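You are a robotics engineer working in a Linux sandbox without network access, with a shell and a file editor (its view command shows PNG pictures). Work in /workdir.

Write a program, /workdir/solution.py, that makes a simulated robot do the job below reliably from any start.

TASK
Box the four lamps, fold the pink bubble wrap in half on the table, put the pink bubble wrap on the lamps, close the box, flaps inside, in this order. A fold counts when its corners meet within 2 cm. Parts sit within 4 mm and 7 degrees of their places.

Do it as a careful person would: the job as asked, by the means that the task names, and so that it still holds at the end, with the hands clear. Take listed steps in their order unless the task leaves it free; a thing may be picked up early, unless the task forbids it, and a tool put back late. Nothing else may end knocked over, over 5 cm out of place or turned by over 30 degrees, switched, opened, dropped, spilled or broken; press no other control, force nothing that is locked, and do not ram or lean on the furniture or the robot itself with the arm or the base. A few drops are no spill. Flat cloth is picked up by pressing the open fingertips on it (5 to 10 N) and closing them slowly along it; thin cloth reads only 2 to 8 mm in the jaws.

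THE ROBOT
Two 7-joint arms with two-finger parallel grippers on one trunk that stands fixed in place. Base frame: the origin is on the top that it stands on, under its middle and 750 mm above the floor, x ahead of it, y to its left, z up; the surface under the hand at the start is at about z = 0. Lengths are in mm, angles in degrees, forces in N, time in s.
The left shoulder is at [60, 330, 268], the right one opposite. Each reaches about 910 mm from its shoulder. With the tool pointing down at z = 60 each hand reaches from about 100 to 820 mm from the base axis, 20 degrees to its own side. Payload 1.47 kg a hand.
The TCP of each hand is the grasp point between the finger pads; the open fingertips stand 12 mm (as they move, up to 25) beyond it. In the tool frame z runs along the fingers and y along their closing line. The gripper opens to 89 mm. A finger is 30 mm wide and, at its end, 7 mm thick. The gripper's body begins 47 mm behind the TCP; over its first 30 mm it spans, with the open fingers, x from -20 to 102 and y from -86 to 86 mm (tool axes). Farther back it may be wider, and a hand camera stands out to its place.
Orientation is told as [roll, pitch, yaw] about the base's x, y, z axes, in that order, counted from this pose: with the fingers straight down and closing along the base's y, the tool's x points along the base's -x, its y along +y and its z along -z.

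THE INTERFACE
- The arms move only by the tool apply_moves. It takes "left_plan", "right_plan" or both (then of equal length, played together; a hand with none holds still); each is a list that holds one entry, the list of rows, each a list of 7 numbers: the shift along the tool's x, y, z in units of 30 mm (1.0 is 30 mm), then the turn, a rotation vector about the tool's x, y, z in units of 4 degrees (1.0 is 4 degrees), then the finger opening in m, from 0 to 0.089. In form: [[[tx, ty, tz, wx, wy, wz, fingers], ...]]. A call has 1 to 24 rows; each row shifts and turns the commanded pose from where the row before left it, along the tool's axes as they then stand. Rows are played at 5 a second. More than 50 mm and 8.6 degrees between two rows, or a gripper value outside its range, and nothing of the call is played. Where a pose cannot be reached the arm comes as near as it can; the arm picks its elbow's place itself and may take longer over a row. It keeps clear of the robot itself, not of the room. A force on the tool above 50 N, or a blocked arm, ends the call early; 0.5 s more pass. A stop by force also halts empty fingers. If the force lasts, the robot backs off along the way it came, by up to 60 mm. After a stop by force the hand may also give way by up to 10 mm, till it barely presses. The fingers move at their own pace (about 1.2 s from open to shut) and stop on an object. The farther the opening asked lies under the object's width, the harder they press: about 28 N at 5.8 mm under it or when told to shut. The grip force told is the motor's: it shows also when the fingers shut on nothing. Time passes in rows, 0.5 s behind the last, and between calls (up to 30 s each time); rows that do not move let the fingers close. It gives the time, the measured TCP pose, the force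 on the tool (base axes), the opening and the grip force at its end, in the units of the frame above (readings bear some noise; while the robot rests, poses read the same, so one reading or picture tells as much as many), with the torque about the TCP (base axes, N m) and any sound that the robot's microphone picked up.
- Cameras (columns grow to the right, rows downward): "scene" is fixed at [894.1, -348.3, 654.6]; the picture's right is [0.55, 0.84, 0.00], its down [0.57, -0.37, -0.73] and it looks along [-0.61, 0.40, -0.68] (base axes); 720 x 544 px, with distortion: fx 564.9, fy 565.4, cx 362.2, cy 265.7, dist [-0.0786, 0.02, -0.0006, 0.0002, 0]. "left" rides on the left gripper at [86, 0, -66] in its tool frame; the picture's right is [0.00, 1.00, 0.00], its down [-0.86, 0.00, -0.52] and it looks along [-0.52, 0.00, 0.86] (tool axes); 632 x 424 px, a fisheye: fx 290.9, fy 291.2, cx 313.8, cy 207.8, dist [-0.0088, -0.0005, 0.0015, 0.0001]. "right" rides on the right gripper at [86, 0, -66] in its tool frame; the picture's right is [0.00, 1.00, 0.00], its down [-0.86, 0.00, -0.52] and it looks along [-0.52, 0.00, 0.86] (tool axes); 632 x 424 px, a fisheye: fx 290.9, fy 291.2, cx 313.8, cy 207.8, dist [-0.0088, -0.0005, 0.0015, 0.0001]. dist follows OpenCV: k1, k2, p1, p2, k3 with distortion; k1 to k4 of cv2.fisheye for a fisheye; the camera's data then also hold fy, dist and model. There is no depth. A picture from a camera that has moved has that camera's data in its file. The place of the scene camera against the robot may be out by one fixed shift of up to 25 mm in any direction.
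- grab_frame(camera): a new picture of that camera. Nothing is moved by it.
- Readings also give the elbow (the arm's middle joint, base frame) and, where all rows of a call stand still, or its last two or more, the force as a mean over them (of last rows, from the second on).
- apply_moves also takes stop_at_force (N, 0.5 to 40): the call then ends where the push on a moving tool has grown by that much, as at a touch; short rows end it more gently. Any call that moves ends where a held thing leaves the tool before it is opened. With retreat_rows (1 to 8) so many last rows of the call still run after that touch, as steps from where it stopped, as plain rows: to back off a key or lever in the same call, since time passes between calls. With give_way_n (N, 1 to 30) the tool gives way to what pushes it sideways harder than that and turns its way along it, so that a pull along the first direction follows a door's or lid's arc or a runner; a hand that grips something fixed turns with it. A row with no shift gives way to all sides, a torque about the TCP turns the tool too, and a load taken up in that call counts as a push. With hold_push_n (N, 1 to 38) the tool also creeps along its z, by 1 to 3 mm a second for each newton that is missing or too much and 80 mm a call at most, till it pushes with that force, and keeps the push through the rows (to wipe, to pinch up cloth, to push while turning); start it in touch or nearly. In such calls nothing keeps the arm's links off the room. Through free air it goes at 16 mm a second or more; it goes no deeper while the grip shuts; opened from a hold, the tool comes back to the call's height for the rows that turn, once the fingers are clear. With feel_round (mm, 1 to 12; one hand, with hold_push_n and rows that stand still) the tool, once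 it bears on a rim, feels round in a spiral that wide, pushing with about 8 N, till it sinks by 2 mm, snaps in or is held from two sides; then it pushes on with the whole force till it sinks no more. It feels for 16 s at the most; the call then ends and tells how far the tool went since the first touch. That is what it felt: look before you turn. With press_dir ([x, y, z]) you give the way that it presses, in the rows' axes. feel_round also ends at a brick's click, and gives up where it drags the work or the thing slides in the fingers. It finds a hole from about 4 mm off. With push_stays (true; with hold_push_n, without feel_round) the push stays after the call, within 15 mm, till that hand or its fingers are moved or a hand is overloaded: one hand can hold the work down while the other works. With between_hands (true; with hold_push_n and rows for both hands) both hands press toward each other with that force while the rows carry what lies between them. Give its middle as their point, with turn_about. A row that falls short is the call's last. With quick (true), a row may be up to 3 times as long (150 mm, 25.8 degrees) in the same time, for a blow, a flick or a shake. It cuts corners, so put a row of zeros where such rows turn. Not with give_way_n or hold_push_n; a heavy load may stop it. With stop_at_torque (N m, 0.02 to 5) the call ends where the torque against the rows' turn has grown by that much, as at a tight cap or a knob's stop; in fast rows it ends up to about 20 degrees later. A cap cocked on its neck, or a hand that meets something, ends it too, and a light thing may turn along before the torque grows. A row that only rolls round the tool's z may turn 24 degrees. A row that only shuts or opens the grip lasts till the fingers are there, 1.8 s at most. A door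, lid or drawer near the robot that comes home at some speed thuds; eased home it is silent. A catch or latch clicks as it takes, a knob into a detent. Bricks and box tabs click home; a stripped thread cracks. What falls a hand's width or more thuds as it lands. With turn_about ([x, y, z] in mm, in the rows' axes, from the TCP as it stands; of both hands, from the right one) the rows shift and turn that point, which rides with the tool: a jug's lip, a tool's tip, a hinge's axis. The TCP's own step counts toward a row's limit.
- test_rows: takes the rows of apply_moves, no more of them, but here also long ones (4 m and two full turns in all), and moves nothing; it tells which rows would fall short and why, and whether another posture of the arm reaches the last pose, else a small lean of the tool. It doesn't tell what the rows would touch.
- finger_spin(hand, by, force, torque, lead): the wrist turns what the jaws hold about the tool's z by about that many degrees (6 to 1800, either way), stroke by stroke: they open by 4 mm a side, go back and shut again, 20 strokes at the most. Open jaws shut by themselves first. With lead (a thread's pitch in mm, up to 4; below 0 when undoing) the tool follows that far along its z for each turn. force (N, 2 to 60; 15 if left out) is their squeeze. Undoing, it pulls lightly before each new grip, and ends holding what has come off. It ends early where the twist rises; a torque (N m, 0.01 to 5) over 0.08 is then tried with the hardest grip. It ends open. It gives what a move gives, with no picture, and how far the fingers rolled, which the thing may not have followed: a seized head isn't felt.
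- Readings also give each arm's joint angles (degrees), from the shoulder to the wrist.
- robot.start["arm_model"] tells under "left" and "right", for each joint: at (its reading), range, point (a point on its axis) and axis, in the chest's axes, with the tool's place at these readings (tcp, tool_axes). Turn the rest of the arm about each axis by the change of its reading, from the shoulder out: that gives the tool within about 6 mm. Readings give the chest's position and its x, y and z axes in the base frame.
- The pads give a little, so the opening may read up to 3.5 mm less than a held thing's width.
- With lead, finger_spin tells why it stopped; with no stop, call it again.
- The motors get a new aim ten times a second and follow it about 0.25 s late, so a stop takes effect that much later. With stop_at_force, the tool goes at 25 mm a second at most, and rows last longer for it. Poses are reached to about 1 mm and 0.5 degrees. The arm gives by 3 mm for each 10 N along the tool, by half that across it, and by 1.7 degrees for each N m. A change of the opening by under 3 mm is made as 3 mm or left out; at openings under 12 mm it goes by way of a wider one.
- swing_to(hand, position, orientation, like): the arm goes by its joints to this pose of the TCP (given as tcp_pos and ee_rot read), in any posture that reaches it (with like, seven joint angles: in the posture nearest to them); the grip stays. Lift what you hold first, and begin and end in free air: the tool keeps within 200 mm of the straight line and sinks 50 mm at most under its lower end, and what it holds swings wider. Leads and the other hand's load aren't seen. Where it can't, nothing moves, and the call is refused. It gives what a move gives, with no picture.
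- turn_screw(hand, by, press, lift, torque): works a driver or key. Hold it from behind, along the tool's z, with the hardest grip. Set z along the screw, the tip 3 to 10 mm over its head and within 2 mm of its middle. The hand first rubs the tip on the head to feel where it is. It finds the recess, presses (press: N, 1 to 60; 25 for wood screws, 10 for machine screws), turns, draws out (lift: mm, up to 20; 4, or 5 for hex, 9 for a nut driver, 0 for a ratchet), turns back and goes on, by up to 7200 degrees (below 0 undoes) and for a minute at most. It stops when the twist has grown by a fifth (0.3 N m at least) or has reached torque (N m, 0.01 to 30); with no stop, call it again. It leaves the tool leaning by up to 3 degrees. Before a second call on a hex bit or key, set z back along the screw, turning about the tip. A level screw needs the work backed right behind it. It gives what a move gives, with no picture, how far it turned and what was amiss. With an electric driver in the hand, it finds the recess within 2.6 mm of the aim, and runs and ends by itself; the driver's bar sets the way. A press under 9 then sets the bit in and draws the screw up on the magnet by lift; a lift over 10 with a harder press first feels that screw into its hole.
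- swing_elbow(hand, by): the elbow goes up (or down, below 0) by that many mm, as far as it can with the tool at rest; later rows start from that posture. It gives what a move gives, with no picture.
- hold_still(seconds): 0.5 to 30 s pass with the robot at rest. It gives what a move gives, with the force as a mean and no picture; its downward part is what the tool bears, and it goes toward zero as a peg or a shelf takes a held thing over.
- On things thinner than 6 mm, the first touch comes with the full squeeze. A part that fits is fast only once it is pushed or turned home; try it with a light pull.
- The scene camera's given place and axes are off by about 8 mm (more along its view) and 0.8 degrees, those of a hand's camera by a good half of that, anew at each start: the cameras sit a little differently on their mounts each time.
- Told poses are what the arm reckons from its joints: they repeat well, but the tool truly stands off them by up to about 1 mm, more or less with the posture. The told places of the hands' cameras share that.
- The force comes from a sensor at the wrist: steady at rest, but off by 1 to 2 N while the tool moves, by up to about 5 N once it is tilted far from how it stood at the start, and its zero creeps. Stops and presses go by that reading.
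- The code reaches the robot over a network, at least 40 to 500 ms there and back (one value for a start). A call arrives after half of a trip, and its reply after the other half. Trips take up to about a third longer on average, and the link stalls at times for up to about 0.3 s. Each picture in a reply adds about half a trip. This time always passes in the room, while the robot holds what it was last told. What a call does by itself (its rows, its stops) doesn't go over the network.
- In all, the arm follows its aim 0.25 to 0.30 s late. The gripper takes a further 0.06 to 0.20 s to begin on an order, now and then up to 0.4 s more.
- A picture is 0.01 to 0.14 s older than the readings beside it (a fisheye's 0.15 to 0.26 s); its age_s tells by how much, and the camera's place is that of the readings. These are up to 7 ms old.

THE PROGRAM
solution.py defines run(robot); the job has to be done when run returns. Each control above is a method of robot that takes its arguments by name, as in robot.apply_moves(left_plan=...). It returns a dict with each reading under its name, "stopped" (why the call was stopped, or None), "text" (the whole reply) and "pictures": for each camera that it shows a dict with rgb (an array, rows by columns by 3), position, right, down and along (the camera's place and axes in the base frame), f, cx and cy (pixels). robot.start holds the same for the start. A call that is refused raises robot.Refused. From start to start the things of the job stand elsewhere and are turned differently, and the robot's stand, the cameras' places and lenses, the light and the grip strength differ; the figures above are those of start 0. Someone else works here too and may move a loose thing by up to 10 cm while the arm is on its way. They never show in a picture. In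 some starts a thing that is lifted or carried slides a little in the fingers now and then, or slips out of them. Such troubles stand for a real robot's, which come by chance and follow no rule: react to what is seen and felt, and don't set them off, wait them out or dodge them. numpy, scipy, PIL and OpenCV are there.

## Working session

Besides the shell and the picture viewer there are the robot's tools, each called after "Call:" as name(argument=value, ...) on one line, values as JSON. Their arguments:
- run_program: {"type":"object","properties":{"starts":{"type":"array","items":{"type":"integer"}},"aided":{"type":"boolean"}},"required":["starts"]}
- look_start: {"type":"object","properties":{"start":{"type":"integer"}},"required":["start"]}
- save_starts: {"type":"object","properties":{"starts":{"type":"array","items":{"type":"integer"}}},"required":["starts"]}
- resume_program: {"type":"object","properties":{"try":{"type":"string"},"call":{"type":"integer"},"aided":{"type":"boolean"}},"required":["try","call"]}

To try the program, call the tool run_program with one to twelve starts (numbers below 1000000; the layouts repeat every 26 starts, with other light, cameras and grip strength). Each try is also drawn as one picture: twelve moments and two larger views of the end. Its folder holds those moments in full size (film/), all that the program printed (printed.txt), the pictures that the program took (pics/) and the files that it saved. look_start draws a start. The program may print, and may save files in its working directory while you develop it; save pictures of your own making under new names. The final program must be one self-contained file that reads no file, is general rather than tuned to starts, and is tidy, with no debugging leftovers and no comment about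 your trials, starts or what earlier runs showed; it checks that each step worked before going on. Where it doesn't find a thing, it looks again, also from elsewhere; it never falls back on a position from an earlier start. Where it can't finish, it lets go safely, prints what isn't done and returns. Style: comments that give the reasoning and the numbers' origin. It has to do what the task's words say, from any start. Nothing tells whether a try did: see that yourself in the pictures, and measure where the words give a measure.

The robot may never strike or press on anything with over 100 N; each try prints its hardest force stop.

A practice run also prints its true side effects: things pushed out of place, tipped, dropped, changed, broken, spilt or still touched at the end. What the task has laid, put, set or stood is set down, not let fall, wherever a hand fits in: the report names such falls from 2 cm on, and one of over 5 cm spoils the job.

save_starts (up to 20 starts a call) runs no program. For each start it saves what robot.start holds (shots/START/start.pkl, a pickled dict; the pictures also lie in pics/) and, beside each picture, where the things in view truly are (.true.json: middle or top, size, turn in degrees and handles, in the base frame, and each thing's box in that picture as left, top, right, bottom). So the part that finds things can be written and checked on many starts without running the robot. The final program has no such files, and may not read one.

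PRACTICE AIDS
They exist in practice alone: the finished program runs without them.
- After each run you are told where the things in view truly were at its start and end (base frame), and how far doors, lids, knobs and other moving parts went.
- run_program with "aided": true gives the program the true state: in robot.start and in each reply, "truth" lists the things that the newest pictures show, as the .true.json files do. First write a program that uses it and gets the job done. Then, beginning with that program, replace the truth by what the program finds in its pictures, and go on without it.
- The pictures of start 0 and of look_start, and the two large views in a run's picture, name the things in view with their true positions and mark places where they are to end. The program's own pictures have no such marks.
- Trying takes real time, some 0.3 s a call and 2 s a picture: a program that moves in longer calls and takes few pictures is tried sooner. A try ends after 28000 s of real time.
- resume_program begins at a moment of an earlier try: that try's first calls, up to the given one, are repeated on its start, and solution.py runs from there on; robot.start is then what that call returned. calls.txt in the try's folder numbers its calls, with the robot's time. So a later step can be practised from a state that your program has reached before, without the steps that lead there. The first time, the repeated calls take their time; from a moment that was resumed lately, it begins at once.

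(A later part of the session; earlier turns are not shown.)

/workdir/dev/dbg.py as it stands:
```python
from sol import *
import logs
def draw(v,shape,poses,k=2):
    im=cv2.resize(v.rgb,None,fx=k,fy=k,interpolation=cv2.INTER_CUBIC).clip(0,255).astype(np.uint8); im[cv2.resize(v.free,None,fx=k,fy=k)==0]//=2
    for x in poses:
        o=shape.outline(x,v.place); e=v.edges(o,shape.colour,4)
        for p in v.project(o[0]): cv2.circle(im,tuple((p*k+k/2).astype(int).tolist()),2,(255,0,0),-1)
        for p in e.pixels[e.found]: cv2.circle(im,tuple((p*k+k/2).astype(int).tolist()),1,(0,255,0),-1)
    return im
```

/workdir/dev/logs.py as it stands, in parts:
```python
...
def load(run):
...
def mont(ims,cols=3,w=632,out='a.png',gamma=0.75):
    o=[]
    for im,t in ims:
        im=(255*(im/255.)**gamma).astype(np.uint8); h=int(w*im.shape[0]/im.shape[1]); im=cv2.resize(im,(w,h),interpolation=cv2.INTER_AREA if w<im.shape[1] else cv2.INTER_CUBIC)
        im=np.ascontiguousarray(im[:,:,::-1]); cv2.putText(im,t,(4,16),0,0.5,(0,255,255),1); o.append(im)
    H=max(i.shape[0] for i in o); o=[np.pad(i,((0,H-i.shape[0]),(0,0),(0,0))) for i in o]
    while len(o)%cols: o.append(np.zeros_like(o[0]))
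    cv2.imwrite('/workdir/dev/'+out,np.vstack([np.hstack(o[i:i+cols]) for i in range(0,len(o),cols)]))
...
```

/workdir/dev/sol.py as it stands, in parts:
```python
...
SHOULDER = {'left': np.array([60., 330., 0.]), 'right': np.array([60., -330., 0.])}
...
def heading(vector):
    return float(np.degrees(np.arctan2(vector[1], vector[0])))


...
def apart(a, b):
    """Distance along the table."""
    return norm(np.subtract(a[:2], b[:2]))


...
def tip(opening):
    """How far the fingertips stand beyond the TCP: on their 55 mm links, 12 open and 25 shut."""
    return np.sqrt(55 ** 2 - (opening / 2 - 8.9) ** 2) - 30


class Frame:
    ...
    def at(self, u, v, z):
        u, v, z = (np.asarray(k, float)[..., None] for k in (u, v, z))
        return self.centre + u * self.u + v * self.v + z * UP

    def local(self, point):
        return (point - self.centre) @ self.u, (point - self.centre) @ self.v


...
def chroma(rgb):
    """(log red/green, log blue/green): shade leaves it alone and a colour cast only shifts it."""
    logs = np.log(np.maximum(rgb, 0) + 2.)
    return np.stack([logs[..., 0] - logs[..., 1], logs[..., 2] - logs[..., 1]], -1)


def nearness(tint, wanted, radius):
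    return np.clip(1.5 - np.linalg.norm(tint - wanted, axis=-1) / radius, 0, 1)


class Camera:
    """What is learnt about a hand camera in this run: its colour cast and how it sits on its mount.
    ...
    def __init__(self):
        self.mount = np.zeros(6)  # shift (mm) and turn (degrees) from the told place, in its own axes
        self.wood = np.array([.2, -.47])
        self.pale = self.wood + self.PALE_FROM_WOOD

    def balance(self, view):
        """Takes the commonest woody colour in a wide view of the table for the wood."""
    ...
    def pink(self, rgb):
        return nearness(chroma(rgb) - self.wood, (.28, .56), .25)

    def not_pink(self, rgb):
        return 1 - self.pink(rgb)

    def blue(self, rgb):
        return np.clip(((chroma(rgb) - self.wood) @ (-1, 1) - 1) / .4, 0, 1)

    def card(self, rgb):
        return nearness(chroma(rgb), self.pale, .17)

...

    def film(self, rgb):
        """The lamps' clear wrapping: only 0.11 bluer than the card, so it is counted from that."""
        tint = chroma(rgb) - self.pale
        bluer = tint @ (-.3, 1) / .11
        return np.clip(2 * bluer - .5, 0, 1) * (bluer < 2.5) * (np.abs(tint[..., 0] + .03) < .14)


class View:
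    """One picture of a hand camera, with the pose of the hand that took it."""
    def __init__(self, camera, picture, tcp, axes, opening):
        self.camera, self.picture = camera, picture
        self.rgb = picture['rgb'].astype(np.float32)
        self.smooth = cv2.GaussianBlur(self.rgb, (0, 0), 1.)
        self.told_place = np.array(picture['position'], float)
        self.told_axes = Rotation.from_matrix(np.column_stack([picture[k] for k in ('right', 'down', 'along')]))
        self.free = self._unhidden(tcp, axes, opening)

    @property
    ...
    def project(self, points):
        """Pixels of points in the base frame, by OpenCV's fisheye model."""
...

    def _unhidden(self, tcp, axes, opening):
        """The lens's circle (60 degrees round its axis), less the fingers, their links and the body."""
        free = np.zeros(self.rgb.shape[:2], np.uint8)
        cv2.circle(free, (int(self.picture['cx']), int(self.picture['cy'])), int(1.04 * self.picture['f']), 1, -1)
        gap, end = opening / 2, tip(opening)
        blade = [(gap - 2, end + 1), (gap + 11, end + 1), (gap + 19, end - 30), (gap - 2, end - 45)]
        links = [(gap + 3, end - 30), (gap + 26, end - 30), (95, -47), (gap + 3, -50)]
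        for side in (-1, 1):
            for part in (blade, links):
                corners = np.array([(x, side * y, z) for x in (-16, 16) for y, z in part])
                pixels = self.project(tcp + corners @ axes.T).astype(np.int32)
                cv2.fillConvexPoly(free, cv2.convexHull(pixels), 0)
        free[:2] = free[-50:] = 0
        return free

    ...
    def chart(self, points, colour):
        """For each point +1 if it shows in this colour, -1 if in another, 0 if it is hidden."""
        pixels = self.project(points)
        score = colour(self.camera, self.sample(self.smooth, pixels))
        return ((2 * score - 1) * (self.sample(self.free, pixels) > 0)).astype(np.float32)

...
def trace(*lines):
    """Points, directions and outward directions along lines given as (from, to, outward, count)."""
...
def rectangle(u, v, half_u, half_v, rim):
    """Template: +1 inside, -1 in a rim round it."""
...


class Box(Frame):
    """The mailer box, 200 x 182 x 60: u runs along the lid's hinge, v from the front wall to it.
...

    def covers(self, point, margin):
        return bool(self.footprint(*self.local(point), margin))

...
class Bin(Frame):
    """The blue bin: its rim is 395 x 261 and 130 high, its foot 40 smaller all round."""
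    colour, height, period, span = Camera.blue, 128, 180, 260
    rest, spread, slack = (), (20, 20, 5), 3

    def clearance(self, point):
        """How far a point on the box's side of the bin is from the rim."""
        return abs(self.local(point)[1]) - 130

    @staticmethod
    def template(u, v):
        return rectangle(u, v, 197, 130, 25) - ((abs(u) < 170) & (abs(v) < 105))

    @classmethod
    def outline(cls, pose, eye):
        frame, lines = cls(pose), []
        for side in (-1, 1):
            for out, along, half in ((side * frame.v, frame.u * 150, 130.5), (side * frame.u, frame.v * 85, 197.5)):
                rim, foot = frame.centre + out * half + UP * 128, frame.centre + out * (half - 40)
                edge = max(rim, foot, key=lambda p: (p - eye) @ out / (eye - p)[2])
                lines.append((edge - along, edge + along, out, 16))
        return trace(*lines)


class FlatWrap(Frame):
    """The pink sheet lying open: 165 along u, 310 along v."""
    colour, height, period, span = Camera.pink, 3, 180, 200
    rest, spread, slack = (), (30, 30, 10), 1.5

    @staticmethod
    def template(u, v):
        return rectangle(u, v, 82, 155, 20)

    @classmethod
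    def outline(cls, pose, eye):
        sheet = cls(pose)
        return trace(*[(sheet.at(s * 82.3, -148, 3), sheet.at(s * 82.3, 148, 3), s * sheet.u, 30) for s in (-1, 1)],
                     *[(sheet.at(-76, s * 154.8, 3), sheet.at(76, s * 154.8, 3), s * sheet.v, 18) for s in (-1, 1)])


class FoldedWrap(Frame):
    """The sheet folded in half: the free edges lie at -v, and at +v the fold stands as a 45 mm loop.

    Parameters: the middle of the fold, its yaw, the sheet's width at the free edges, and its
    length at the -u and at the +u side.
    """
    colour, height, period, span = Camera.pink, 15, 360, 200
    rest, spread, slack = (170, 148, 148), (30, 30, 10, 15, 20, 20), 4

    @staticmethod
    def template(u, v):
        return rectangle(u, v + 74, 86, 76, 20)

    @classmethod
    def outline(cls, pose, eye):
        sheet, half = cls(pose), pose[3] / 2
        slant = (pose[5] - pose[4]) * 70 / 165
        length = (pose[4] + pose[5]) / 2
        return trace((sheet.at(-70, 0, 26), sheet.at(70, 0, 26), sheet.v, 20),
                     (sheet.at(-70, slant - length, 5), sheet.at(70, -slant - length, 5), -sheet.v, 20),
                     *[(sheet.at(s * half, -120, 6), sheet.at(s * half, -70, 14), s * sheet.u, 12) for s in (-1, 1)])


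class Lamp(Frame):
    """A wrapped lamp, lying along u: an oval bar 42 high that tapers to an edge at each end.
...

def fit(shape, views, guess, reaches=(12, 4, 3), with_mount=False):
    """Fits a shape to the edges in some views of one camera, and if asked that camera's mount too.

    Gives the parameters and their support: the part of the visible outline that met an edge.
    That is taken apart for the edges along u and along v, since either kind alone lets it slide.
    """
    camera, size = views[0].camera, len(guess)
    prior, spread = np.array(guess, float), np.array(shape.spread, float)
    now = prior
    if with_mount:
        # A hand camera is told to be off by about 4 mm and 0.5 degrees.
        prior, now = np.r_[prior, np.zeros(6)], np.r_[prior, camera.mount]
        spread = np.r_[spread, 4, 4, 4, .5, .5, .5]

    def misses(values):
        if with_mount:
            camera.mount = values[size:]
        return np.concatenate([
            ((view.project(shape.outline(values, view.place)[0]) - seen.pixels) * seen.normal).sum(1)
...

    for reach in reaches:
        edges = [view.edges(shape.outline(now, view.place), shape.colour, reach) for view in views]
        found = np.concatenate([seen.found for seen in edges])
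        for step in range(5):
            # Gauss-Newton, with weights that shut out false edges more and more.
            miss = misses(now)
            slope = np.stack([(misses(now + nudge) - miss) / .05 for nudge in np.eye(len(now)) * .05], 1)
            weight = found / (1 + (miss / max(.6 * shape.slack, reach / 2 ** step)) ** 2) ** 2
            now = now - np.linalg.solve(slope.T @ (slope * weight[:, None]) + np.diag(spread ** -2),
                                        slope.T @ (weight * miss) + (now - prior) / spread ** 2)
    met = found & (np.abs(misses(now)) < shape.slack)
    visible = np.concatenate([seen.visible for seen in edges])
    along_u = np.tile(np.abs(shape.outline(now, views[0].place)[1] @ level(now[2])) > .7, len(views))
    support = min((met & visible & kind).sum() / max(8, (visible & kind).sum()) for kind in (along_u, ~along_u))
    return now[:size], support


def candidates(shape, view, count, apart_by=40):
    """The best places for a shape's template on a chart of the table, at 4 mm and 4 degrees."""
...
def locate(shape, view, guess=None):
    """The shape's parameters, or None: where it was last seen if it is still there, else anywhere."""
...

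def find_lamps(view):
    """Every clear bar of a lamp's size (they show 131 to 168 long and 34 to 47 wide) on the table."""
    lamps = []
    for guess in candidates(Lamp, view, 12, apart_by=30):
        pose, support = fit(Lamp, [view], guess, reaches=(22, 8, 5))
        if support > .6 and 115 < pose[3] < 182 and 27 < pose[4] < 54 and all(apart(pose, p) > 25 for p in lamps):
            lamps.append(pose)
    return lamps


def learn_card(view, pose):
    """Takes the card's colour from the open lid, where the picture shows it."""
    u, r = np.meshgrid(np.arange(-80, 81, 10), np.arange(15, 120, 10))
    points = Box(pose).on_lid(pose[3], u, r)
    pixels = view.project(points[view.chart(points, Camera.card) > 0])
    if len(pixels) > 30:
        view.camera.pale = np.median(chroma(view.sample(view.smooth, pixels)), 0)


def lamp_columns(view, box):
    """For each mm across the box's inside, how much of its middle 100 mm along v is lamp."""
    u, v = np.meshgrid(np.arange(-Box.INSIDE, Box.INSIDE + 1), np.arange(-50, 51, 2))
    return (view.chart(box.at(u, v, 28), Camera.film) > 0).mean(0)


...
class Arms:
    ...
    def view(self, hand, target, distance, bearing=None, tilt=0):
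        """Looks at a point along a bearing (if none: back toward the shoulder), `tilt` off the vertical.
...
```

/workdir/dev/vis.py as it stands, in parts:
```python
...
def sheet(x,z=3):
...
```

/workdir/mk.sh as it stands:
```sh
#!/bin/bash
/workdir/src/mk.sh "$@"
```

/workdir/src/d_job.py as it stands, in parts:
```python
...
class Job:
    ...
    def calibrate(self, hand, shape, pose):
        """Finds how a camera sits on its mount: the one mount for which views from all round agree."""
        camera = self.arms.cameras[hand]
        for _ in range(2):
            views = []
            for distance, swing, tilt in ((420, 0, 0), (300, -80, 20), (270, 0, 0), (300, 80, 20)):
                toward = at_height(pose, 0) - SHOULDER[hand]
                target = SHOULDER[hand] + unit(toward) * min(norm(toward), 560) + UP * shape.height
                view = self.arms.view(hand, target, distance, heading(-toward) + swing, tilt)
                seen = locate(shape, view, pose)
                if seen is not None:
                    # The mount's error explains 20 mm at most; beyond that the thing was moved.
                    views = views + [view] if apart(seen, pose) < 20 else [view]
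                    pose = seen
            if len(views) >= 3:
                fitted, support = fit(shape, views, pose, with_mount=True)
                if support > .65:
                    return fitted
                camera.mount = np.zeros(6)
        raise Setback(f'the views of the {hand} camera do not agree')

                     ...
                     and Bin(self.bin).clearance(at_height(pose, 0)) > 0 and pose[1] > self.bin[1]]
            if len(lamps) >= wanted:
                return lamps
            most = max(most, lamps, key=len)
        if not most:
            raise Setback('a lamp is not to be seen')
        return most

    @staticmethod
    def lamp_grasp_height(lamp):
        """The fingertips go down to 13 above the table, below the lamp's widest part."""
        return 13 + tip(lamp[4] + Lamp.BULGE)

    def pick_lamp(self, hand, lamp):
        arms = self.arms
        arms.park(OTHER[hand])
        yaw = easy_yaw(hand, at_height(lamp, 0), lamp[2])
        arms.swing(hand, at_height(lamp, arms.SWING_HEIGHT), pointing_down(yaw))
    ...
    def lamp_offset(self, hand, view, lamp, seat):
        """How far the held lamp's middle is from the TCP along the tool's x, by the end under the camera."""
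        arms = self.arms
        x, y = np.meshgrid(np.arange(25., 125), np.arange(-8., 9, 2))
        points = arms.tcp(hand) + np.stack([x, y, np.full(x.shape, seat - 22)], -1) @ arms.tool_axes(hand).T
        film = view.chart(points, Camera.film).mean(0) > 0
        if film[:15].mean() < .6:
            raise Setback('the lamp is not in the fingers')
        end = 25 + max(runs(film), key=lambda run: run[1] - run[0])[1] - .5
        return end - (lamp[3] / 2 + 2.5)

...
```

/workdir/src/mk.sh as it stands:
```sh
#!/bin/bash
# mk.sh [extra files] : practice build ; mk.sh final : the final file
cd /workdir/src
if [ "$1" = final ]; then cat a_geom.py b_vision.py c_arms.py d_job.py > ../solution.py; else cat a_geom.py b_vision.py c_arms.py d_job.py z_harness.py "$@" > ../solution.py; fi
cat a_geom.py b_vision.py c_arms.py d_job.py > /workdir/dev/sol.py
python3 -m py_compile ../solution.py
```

View /workdir/dev/a.png

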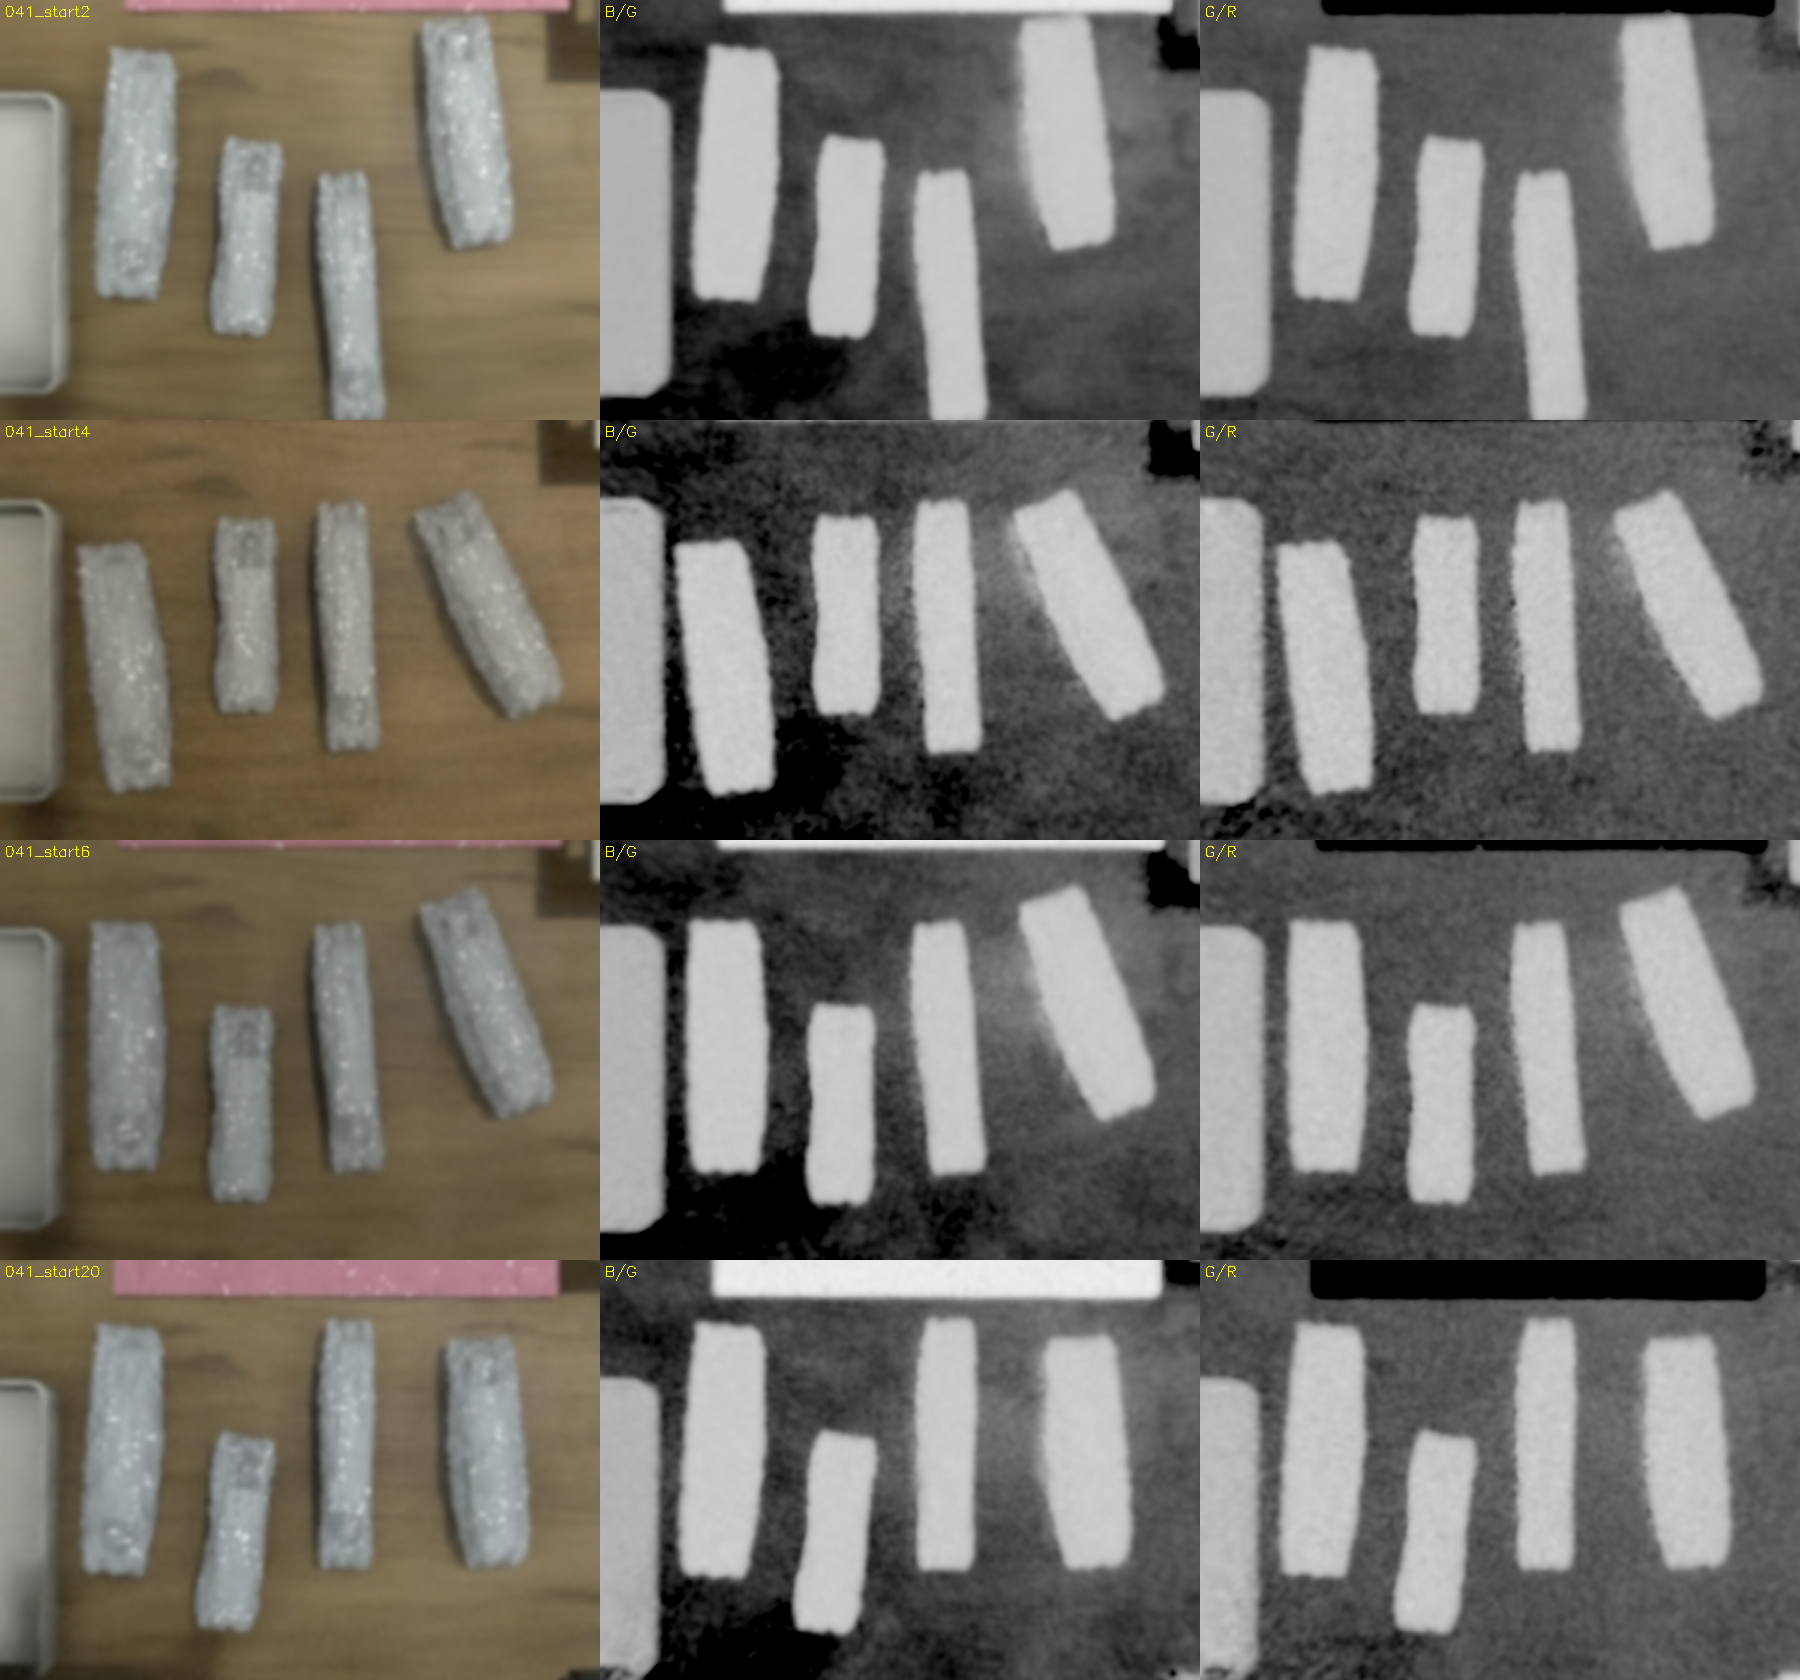

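```bash
cd /workdir/dev; cat > t12.py <<'E'
from dbg import *
import pickle
np.set_printoptions(precision=2,suppress=True,linewidth=200)
ims=[]
for run in ('041_start2','041_start4','041_start6','041_start20','041_start27','041_start38'):
    L=logs.load(run); cams={h:Camera() for h in SHOULDER}
    for e in L:
        h=e['cam']; cam=cams[h]; v=View(cam,e['pic'],e['p'],e['R'],e['g']); tag=e['tag']
        if tag=='survey' and h=='right':
            cam.balance(v); print(v.place, e['truth']['blue bin']['centre'])
            ims+=[(v.rgb[:,:],run),(np.dstack([cam.blue(v.smooth)*255]*3),'blue')]
logs.mont(ims,4,480)
E
python3 t12.py
```

```text
Traceback (most recent call last):
  File "/workdir/dev/t12.py", line 10, in <module>
    cam.balance(v); print(v.place, e['truth']['blue bin']['centre'])
                                   ~~~~~~~~~~^^^^^^^^^^^^
KeyError: 'blue bin'
```

View /workdir/dev/a.png

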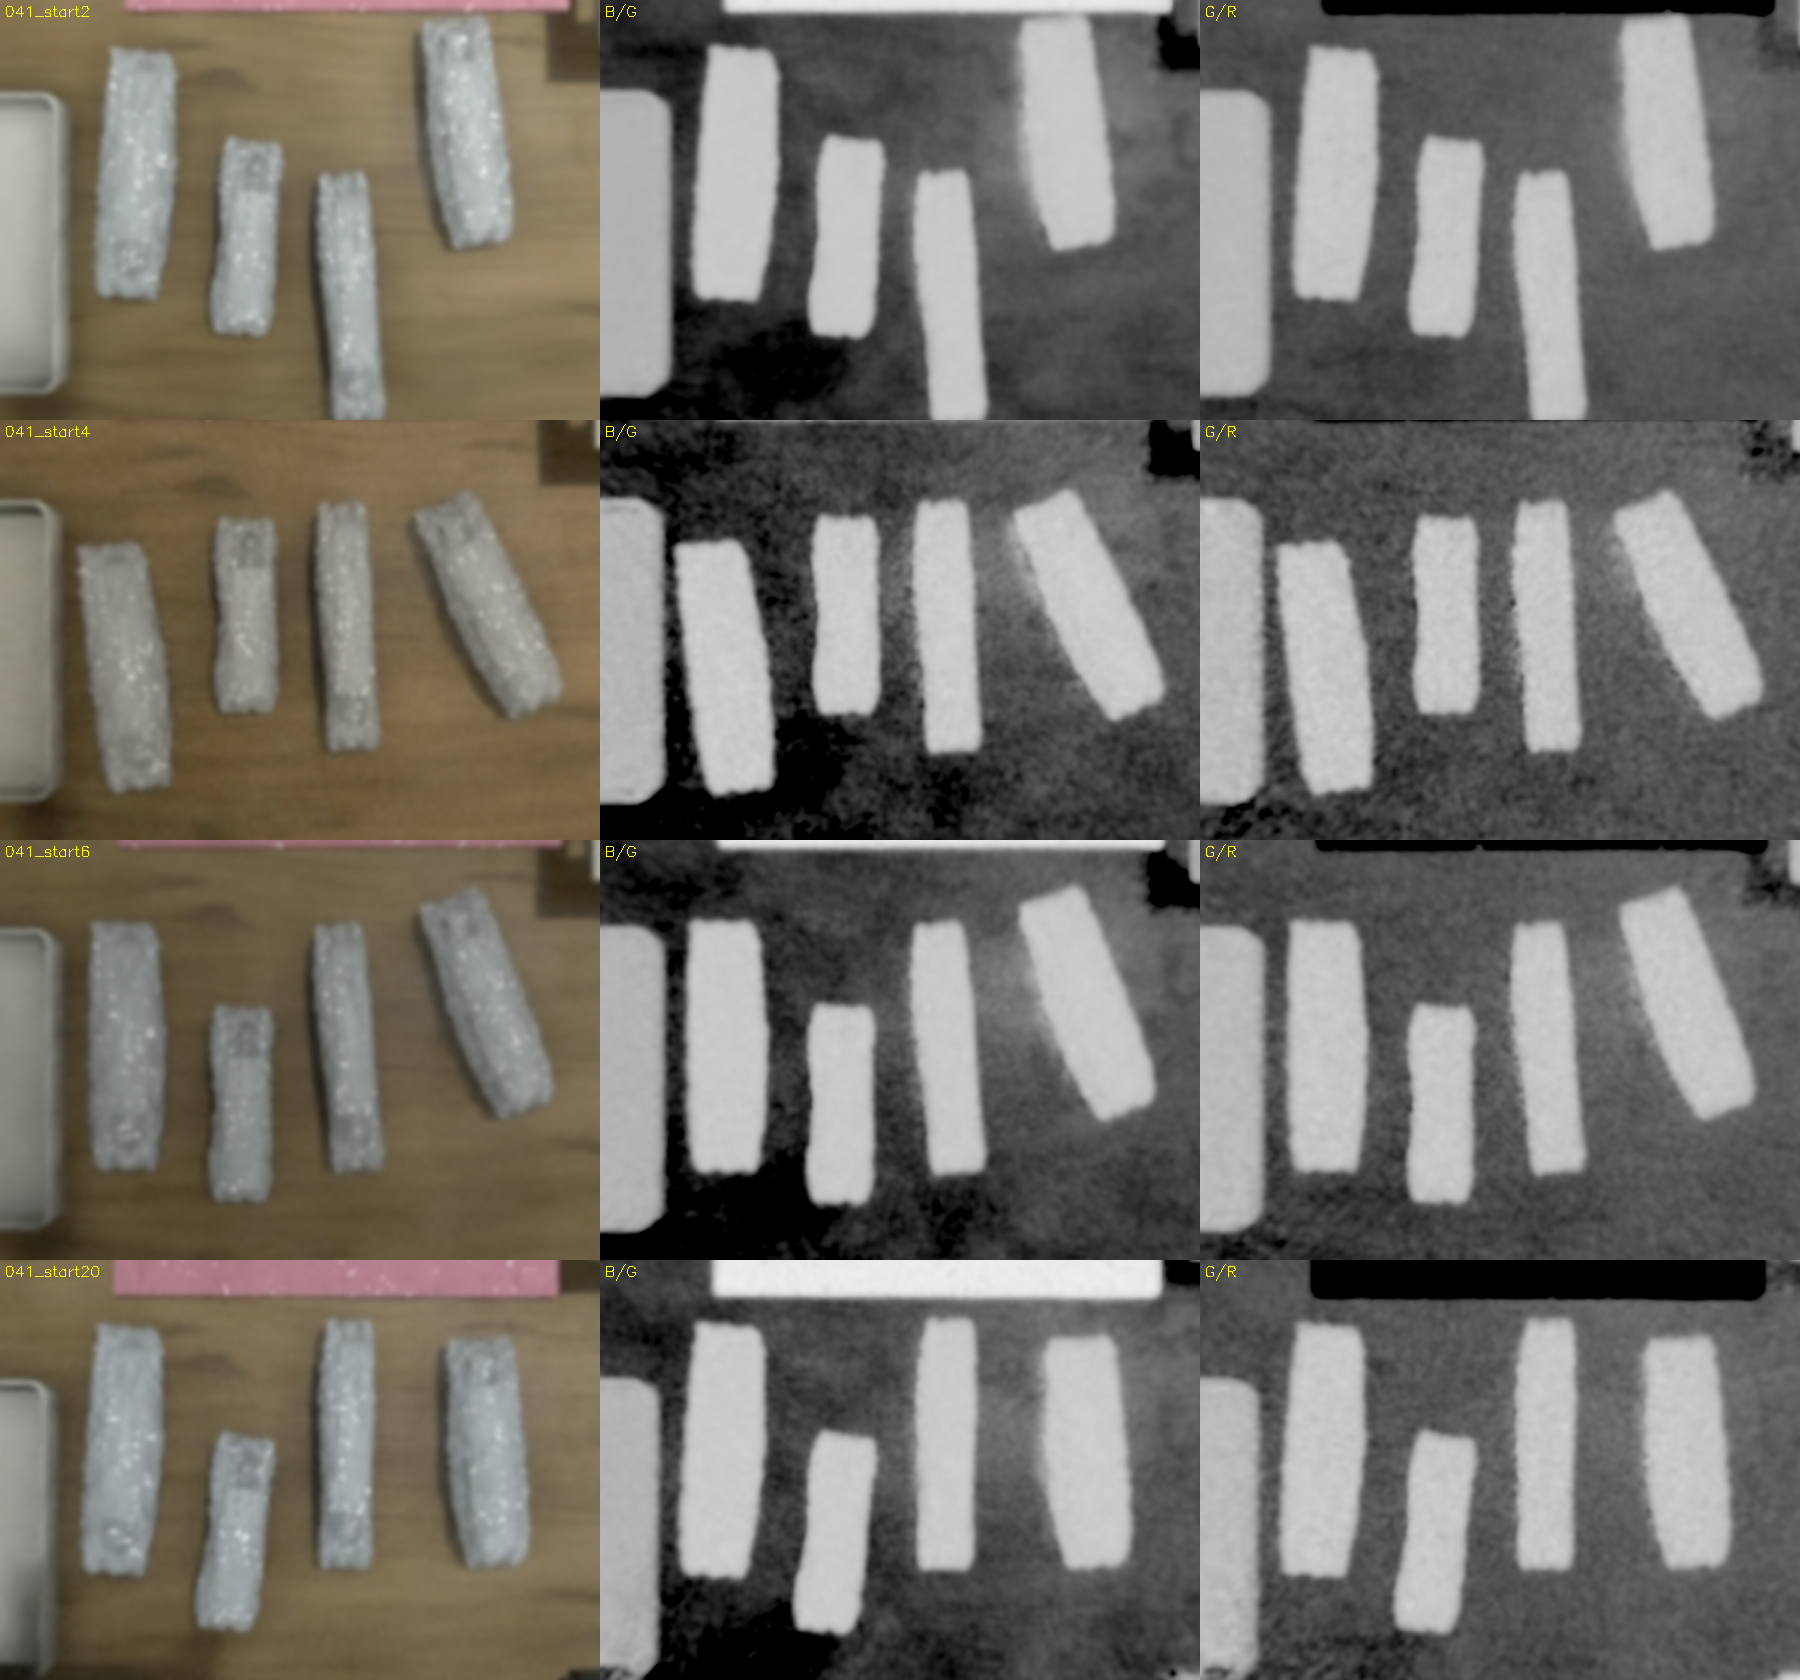

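```bash
cd /workdir/dev; sed -i "s/, e\['truth'\]\['blue bin'\]\['centre'\]//" t12.py; python3 t12.py
```

```text
[ 381.1 -169.6  519.1]
[ 379.5 -170.4  519.3]
[ 380.8 -169.2  519.8]
[ 381.6 -169.7  518.8]
[ 380.9 -170.1  519.7]
[ 380.5 -169.3  519.4]
```

View /workdir/dev/a.png

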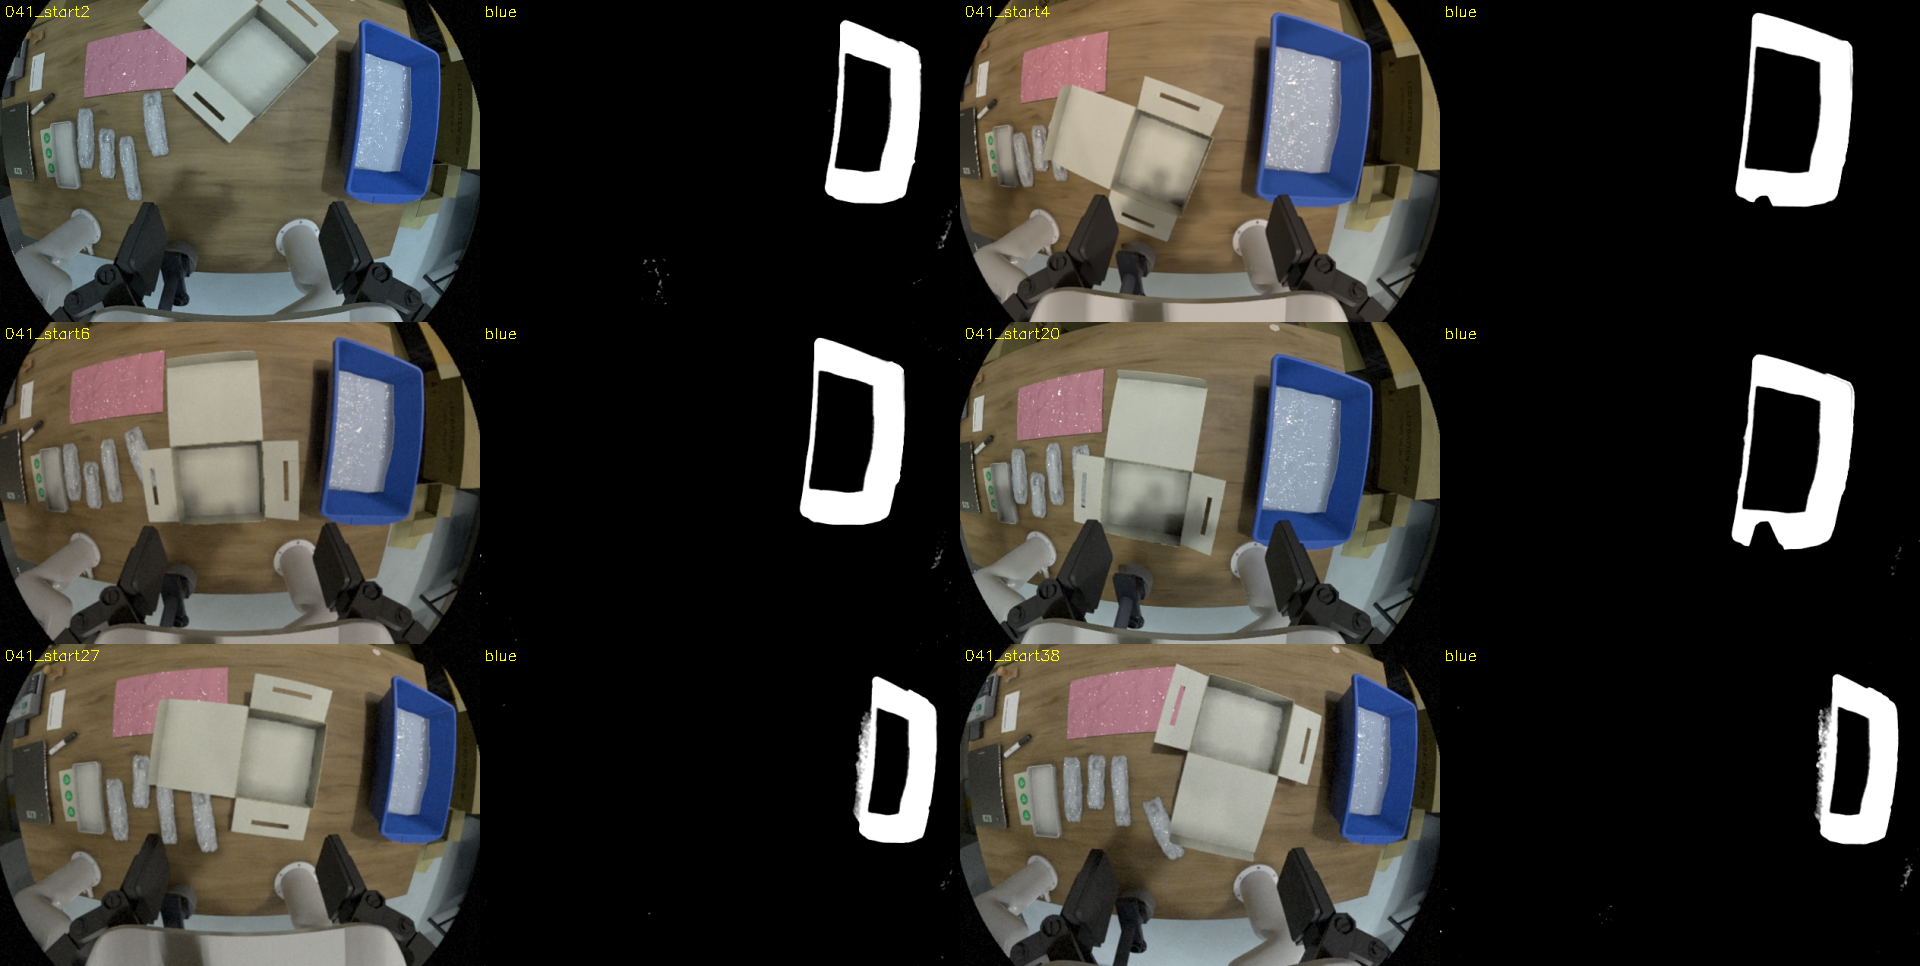

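```bash
cd /workdir/src; python3 - <<'E'
import re
s=open('b_vision.py').read()
def rep(a,b):
    global s
    assert s.count(a)==1,(s.count(a),a)
    s=s.replace(a,b)
rep('''        self.wood = np.array([.2, -.47])
''','''        self.doubt = 2.5  # pixels by which an outline may be off, as long as the mount is unknown
        self.wood = np.array([.2, -.47])
''')
rep('''    def not_pink(self, rgb):
        return 1 - self.pink(rgb)

    def blue(self, rgb):
        return np.clip(((chroma(rgb) - self.wood) @ (-1, 1) - 1) / .4, 0, 1)
''','''    def blue(self, rgb):
        """The bin's rim. The added grey mutes its shaded outer wall, which is blue only in patches."""
        return np.clip(((chroma(rgb + 12) - self.wood) @ (-1, 1) - 1) / .3, 0, 1)
''')
rep('''    def film(self, rgb):
        """The lamps' clear wrapping: only 0.11 bluer than the card, so it is counted from that."""
''','''    def film(self, rgb):
        """The lamps' clear wrapping, as against the wood."""
        return nearness(chroma(rgb) - self.wood, (-.235, .46), .2)

    def film_in_box(self, rgb):
        """The same as against the card, than which it is only 0.11 bluer."""
''')
rep('''        self.free = self._unhidden(tcp, axes, opening)
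''','''        # What can be used: the lens's circle (60 degrees round its axis), less the gripper.
        self.free = np.zeros(self.rgb.shape[:2], np.uint8)
        cv2.circle(self.free, (int(picture['cx']), int(picture['cy'])), int(1.04 * picture['f']), 1, -1)
        self.free[:2] = self.free[-50:] = 0
        gap, end = opening / 2, tip(opening)
        blade = [(gap - 2, end + 1), (gap + 11, end + 1), (gap + 19, end - 30), (gap - 2, end - 45)]
        links = [(gap + 3, end - 30), (gap + 26, end - 30), (95, -47), (gap + 3, -50)]
        for side in (-1, 1):
            for part in (blade, links):
                self.hide(tcp + np.array([(x, side * y, z) for x in (-16, 16) for y, z in part]) @ axes.T)
''')
a=s.index('    def _unhidden('); b=s.index('    @staticmethod\n    def sample')
s=s[:a]+'''    def hide(self, corners):
        """Leaves out what lies behind a convex body."""
        cv2.fillConvexPoly(self.free, cv2.convexHull(self.project(corners).astype(np.int32)), 0)

'''+s[b:]
a=s.index('    """The blue bin'); b=s.index('class FlatWrap')
s=s[:a]+'''    """The blue bin's rim: 395 along u, 261 along v, 128 high."""
    colour, height, period, span = Camera.blue, 128, 180, 260
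    rest, spread, slack = (), (20, 20, 5), 3

    def clearance(self, point):
        """How far a point on the box's side of the bin is from the rim."""
        return abs(self.local(point)[1]) - 130

    @staticmethod
    def template(u, v):
        return rectangle(u, v, 197, 130, 25) - ((abs(u) < 170) & (abs(v) < 105))

    @classmethod
    def outline(cls, pose, eye):
        rim = cls(pose)
        return trace(*[(rim.at(-150, s * 130.5, 128), rim.at(150, s * 130.5, 128), s * rim.v, 16) for s in (-1, 1)],
                     *[(rim.at(s * 197.5, -85, 128), rim.at(s * 197.5, 85, 128), s * rim.u, 16) for s in (-1, 1)])


'''+s[b:]
rep("rest, spread, slack = (170, 148, 148)","rest, spread, slack = (175, 136, 136)")
rep("rectangle(u, v + 74, 86, 76, 20)","rectangle(u, v + 68, 87, 69, 20)")
rep("sheet.at(s * half, -120, 6), sheet.at(s * half, -70, 14)","sheet.at(s * half, -112, 6), sheet.at(s * half, -70, 14)")
rep('''    now = prior
    if with_mount:
''','''    now, slack = prior, shape.slack + (0 if with_mount else camera.doubt)
    if with_mount:
''')
rep("max(.6 * shape.slack, reach","max(.6 * slack, reach")
rep("np.abs(misses(now)) < shape.slack)","np.abs(misses(now)) < slack)")
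rep("def fit(shape, views, guess, reaches=(12, 4, 3), with_mount=False):","def fit(shape, views, guess, reaches=(14, 6, 5), with_mount=False):")
rep('''    def covers(self, point, margin):''','''    def hide_in(self, view):
        """Takes the open box out of a view: a lamp's film can hardly be told from its pale card."""
        view.hide(self.at(*np.meshgrid((-103, 103), (-94, 94), (0, 62))).reshape(-1, 3))
        view.hide(self.at(*np.meshgrid((-103, 103), (91, 280), (52, 85))).reshape(-1, 3))
        for side, reach, z in ((-1, 179, 58), (1, 170, 95)):
            view.hide(np.array([self.at(side * u, v, h) for u, h in ((100, 58), (reach, z)) for v in (-85, 90)]))

    def covers(self, point, margin):''')
a=s.index('def find_lamps'); b=s.index('def learn_card')
s=s[:a]+'''def find_lamps(view):
    """Every clear bar of a lamp's size (they show 131 to 168 long and 34 to 47 wide) on the table."""
    lamps = []
    fits = [fit(Lamp, [view], guess, reaches=(24, 14, 6)) for guess in candidates(Lamp, view, 12, apart_by=30)]
    for pose, support in sorted(fits, key=lambda result: -result[1]):
        if support > .6 and 115 < pose[3] < 182 and 27 < pose[4] < 54 and all(apart(pose, p) > 30 for p in lamps):
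            lamps.append(pose)
    return lamps


'''+s[b:]
rep("view.chart(box.at(u, v, 28), Camera.film)","view.chart(box.at(u, v, 28), Camera.film_in_box)")
open('b_vision.py','w').write(s)
s=open('d_job.py').read()
rep('''                if support > .65:
                    return fitted
''','''                if support > .65:
                    camera.doubt = 0
                    return fitted
''')
rep("view.chart(points, Camera.film).mean(0)","view.chart(points, Camera.film_in_box).mean(0)")
open('d_job.py','w').write(s)
E
./mk.sh; cd ../dev; cat > t9.py <<'E'
from sol import *
import logs,pickle,time
np.set_printoptions(precision=1,suppress=True,linewidth=200)
M=pickle.load(open('mounts.pkl','rb'))
for run in ('041_start2','041_start4','041_start6','041_start20','041_start27','041_start38'):
    L=logs.load(run); cams={h:Camera() for h in SHOULDER}; print(run)
    for e in L:
        h=e['cam']; cam=cams[h]; v=View(cam,e['pic'],e['p'],e['R'],e['g']); T=e['truth']; b=T['mailer box']; tag=e['tag']; t=time.time()
        xt=np.array([*b['centre'][:2],b['yaw'],T['mailer box lid']['now'],T['mailer box left flap']['now'],T['mailer box right flap']['now']])
        if tag=='survey':
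            cam.balance(v)
            if h=='right':
                bx=locate(Box,v); bn=locate(Bin,v); bt=[x['truth']['blue bin'] for x in L if 'blue bin' in x['truth']][0]
                print('  survey',bx-xt,'%.2f'%fit(Box,[v],bx)[1],bn-[*bt['centre'][:2],bt['yaw']+90],'%.2f'%fit(Bin,[v],bn)[1],'%.1fs'%(time.time()-t))
            else: print('  wrap',locate(FlatWrap,v))
            cam.mount=M[run,h][0]; cam.doubt=0
        if tag=='lamps':
            Box(xt).hide_in(v); print('  lamps',*[(p[:5],round(float(fit(Lamp,[v],p)[1]),2)) for p in find_lamps(v)],'%.1fs'%(time.time()-t),sep='\n     ')
        if tag.startswith('prelamp'):
            l=T[tag[3:]]; Box(xt).hide_in(v); g=np.array([*l['centre'][:2],l['yaw']+90,*Lamp.rest]); x,s=fit(Lamp,[v],g,reaches=(24,14,6)); print('  ',tag,(x-g)[:3],x[3:5],'%.2f'%s)
        if tag=='foldtop':
            w=T['pink bubble wrap']; C=np.array(w['corners']); C=C[np.argsort(C[:,1])][2:]; C=C[np.argsort(C[:,0])]; n=C.mean(0)
            x,s=fit(FoldedWrap,[v],[n[0],n[1],0,*FoldedWrap.rest]); print('  fold',x,'%.2f'%s,'truth nose',n[:2],'%.1f'%heading(C[1]-C[0]),locate(FoldedWrap,v),locate(FlatWrap,v))
E
python3 t9.py
```

```text
041_start2
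  wrap [536.2 117.7  -0.1]
  survey [ 1.8 -3.9  0.1  0.5  2.2 -1.1] 0.70 [ 3.5 -5.5  0.4] 1.00 0.7s
  lamps
     (array([259.7, 113.4,   4.5, 162.7,  33.6]), 1.0)
     (array([299.7, 182.2,  -3.1, 127.2,  37.4]), 1.0)
     (array([342.1, 256.5,  -3.6, 162.7,  45.9]), 1.0)
     (array([370.6,  35.5,   7.1, 149.4,  46.8]), 1.0)
     0.5s
   prelamp158 [ 0.3 -1.6 -1.2] [154.1  44.7] 1.00
   prelamp170 [ 0.9 -0.4 -1.3] [166.   45.6] 1.00
   prelamp171 [ 1.3 -1.   0. ] [167.8  34.4] 1.00
   prelamp134 [ 0.3 -0.9  2. ] [131.4  38.5] 1.00
  fold [584.  264.5   2.4 177.8 131.  134. ] 0.95 truth nose [592.5 260.5] -0.3 [584.7 264.6   1.6 179.2 132.  132.9] None
041_start4
  wrap [545.2 215.1   0.5]
  survey [ 0.6  5.9  0.2  2.9  4.8 -1.4] 0.64 [-4.6 10.1  0.6] 0.77 0.7s
  lamps
     (array([312. , 208.8,   3.4, 161.8,  33.2]), 1.0)
     (array([318.9, 275.7,   1.4, 126.1,  37.2]), 1.0)
     (array([285.1, 356.3,   7.7, 162.4,  45.8]), 1.0)
     (array([325.8, 113.6,  24.8, 148.6,  47. ]), 1.0)
     0.5s
   prelamp158 [-0.7 -1.2 -0.5] [152.9  44.6] 1.00
   prelamp170 [ 0.9 -0.8 -0.1] [166.1  45.7] 1.00
   prelamp171 [-0.7 -0.5  0.6] [167.  34.] 0.86
   prelamp134 [ 0.1 -1.1  2.5] [131.4  38.6] 1.00
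  fold [579.6 363.9   7.4 174.9 142.5 155.1] 0.90 truth nose [590.  358.5] 1.7 [579.7 363.9   7.3 174.9 142.6 155.1] None
041_start6
  wrap [544.8 164.2  -0.1]
  survey [ 1.2  2.6  0.8  2.   2.7 -4.8] 0.85 [5.9 7.2 1.2] 0.89 0.7s
  lamps
     (array([316.7, 160. ,   5.2, 162.6,  33.6]), 1.0)
     (array([278.9, 230.7,   0.1, 126.7,  37.7]), 1.0)
     (array([317.7, 307.8,   0.7, 162.3,  46.1]), 1.0)
     (array([346.2,  66.5,  20.3, 147.9,  47.6]), 1.0)
     0.5s
   prelamp158 [-1.1 -0.8 -0.5] [154.   44.6] 0.97
   prelamp170 [ 0.6  2.  -0.8] [165.5  45.6] 1.00
   prelamp171 [-0.3 -0.2  0.4] [167.8  34.2] 1.00
   prelamp134 [-1.  -0.1  2. ] [131.5  38.6] 1.00
  fold [579.8 315.9   5.3 173.7 131.4 140. ] 0.93 truth nose [590. 310.] 1.4 [ 587.2  184.3 -177.7  186.5  145.1  134.4] None
041_start20
  wrap [490.3 221.7  -0.6]
  survey [ 2.2  8.5  0.3  0.3 -1.6 -0.7] 0.81 [0.7 9.9 0.3] 1.00 0.7s
  lamps
     (array([304.4, 208.9,  -0.6, 162.8,  33.7]), 1.0)
     (array([245.3, 283.1,  -6.2, 127.7,  37.9]), 1.0)
     (array([300.4, 358.5,  -3.7, 162.9,  46.1]), 1.0)
     (array([299.5, 115.2,   4.3, 148.8,  47.8]), 1.0)
     0.5s
   prelamp158 [-0.7 -1.3 -0.4] [153.8  44.9] 0.97
   prelamp170 [ 0.1  2.2 -1. ] [165.7  45.8] 1.00
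   prelamp171 [-0.2 -1.3  0.6] [168.   34.5] 0.93
   prelamp134 [-0.8  2.1  1.7] [131.5  38.7] 1.00
041_start27
  wrap [534.9  22.6  -0.3]
  survey [  1.7  -1.6  -0.8   4.4   8.  -13.6] 0.58 [ 3.5  6.8 -0.3] 1.00 0.7s
  lamps
     (array([261.5,  11.1,   2.9, 162.3,  33.6]), 1.0)
     (array([334.8,  76.2,  -1.8, 126.9,  37.1]), 1.0)
     (array([262. , 154.4,   3.2, 163.2,  45.8]), 1.0)
     (array([238.1, -83.5,   7.4, 150.4,  47.4]), 1.0)
     0.5s
   prelamp158 [ 0.2 -0.7 -1.1] [153.8  44.8] 1.00
   prelamp170 [ 0.2  0.7 -1.2] [165.3  45.4] 1.00
   prelamp171 [ 0.1 -0.5 -0.2] [167.5  34.3] 1.00
   prelamp134 [ 0.3 -0.   1.4] [130.6  38.6] 1.00
  fold [582.1 161.5   2.6 177.6 131.5 133.8] 0.97 truth nose [591.5 157.5] -0.3 [ 583.5   32.9 -178.2  189.3  137.7  134.2] None
041_start38
  wrap [538.9  12.8   0.1]
  survey [-0.1  4.3 -0.2 -1.9 -1.9  0.1] 0.92 [2.  2.8 0.7] 0.75 0.7s
  lamps
     (array([317.1,  10.8,   1.8, 162.4,  33.4]), 1.0)
     (array([339.2,  75.1,  -3.4, 126.9,  37.6]), 1.0)
     (array([224.5, -91.1,  23.1, 151.2,  46.2]), 1.0)
     (array([323. , 147.1,  -1.8, 162.5,  45.5]), 1.0)
     0.5s
   prelamp158 [-1.2 -0.7 -0.9] [154.2  44.8] 0.97
   prelamp170 [-0.6  0.2 -0.6] [166.7  45.5] 0.97
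   prelamp171 [-0.2 -0.5  0.3] [168.2  34.6] 0.93
   prelamp134 [-0.7  0.1  1.7] [131.9  38.6] 0.97
  fold [582.5 171.   -0.3 175.9 126.  134.7] 1.00 truth nose [588.5 170. ] -0.7 [582.3 171.1  -0.2 175.9 126.  134.9] None
```

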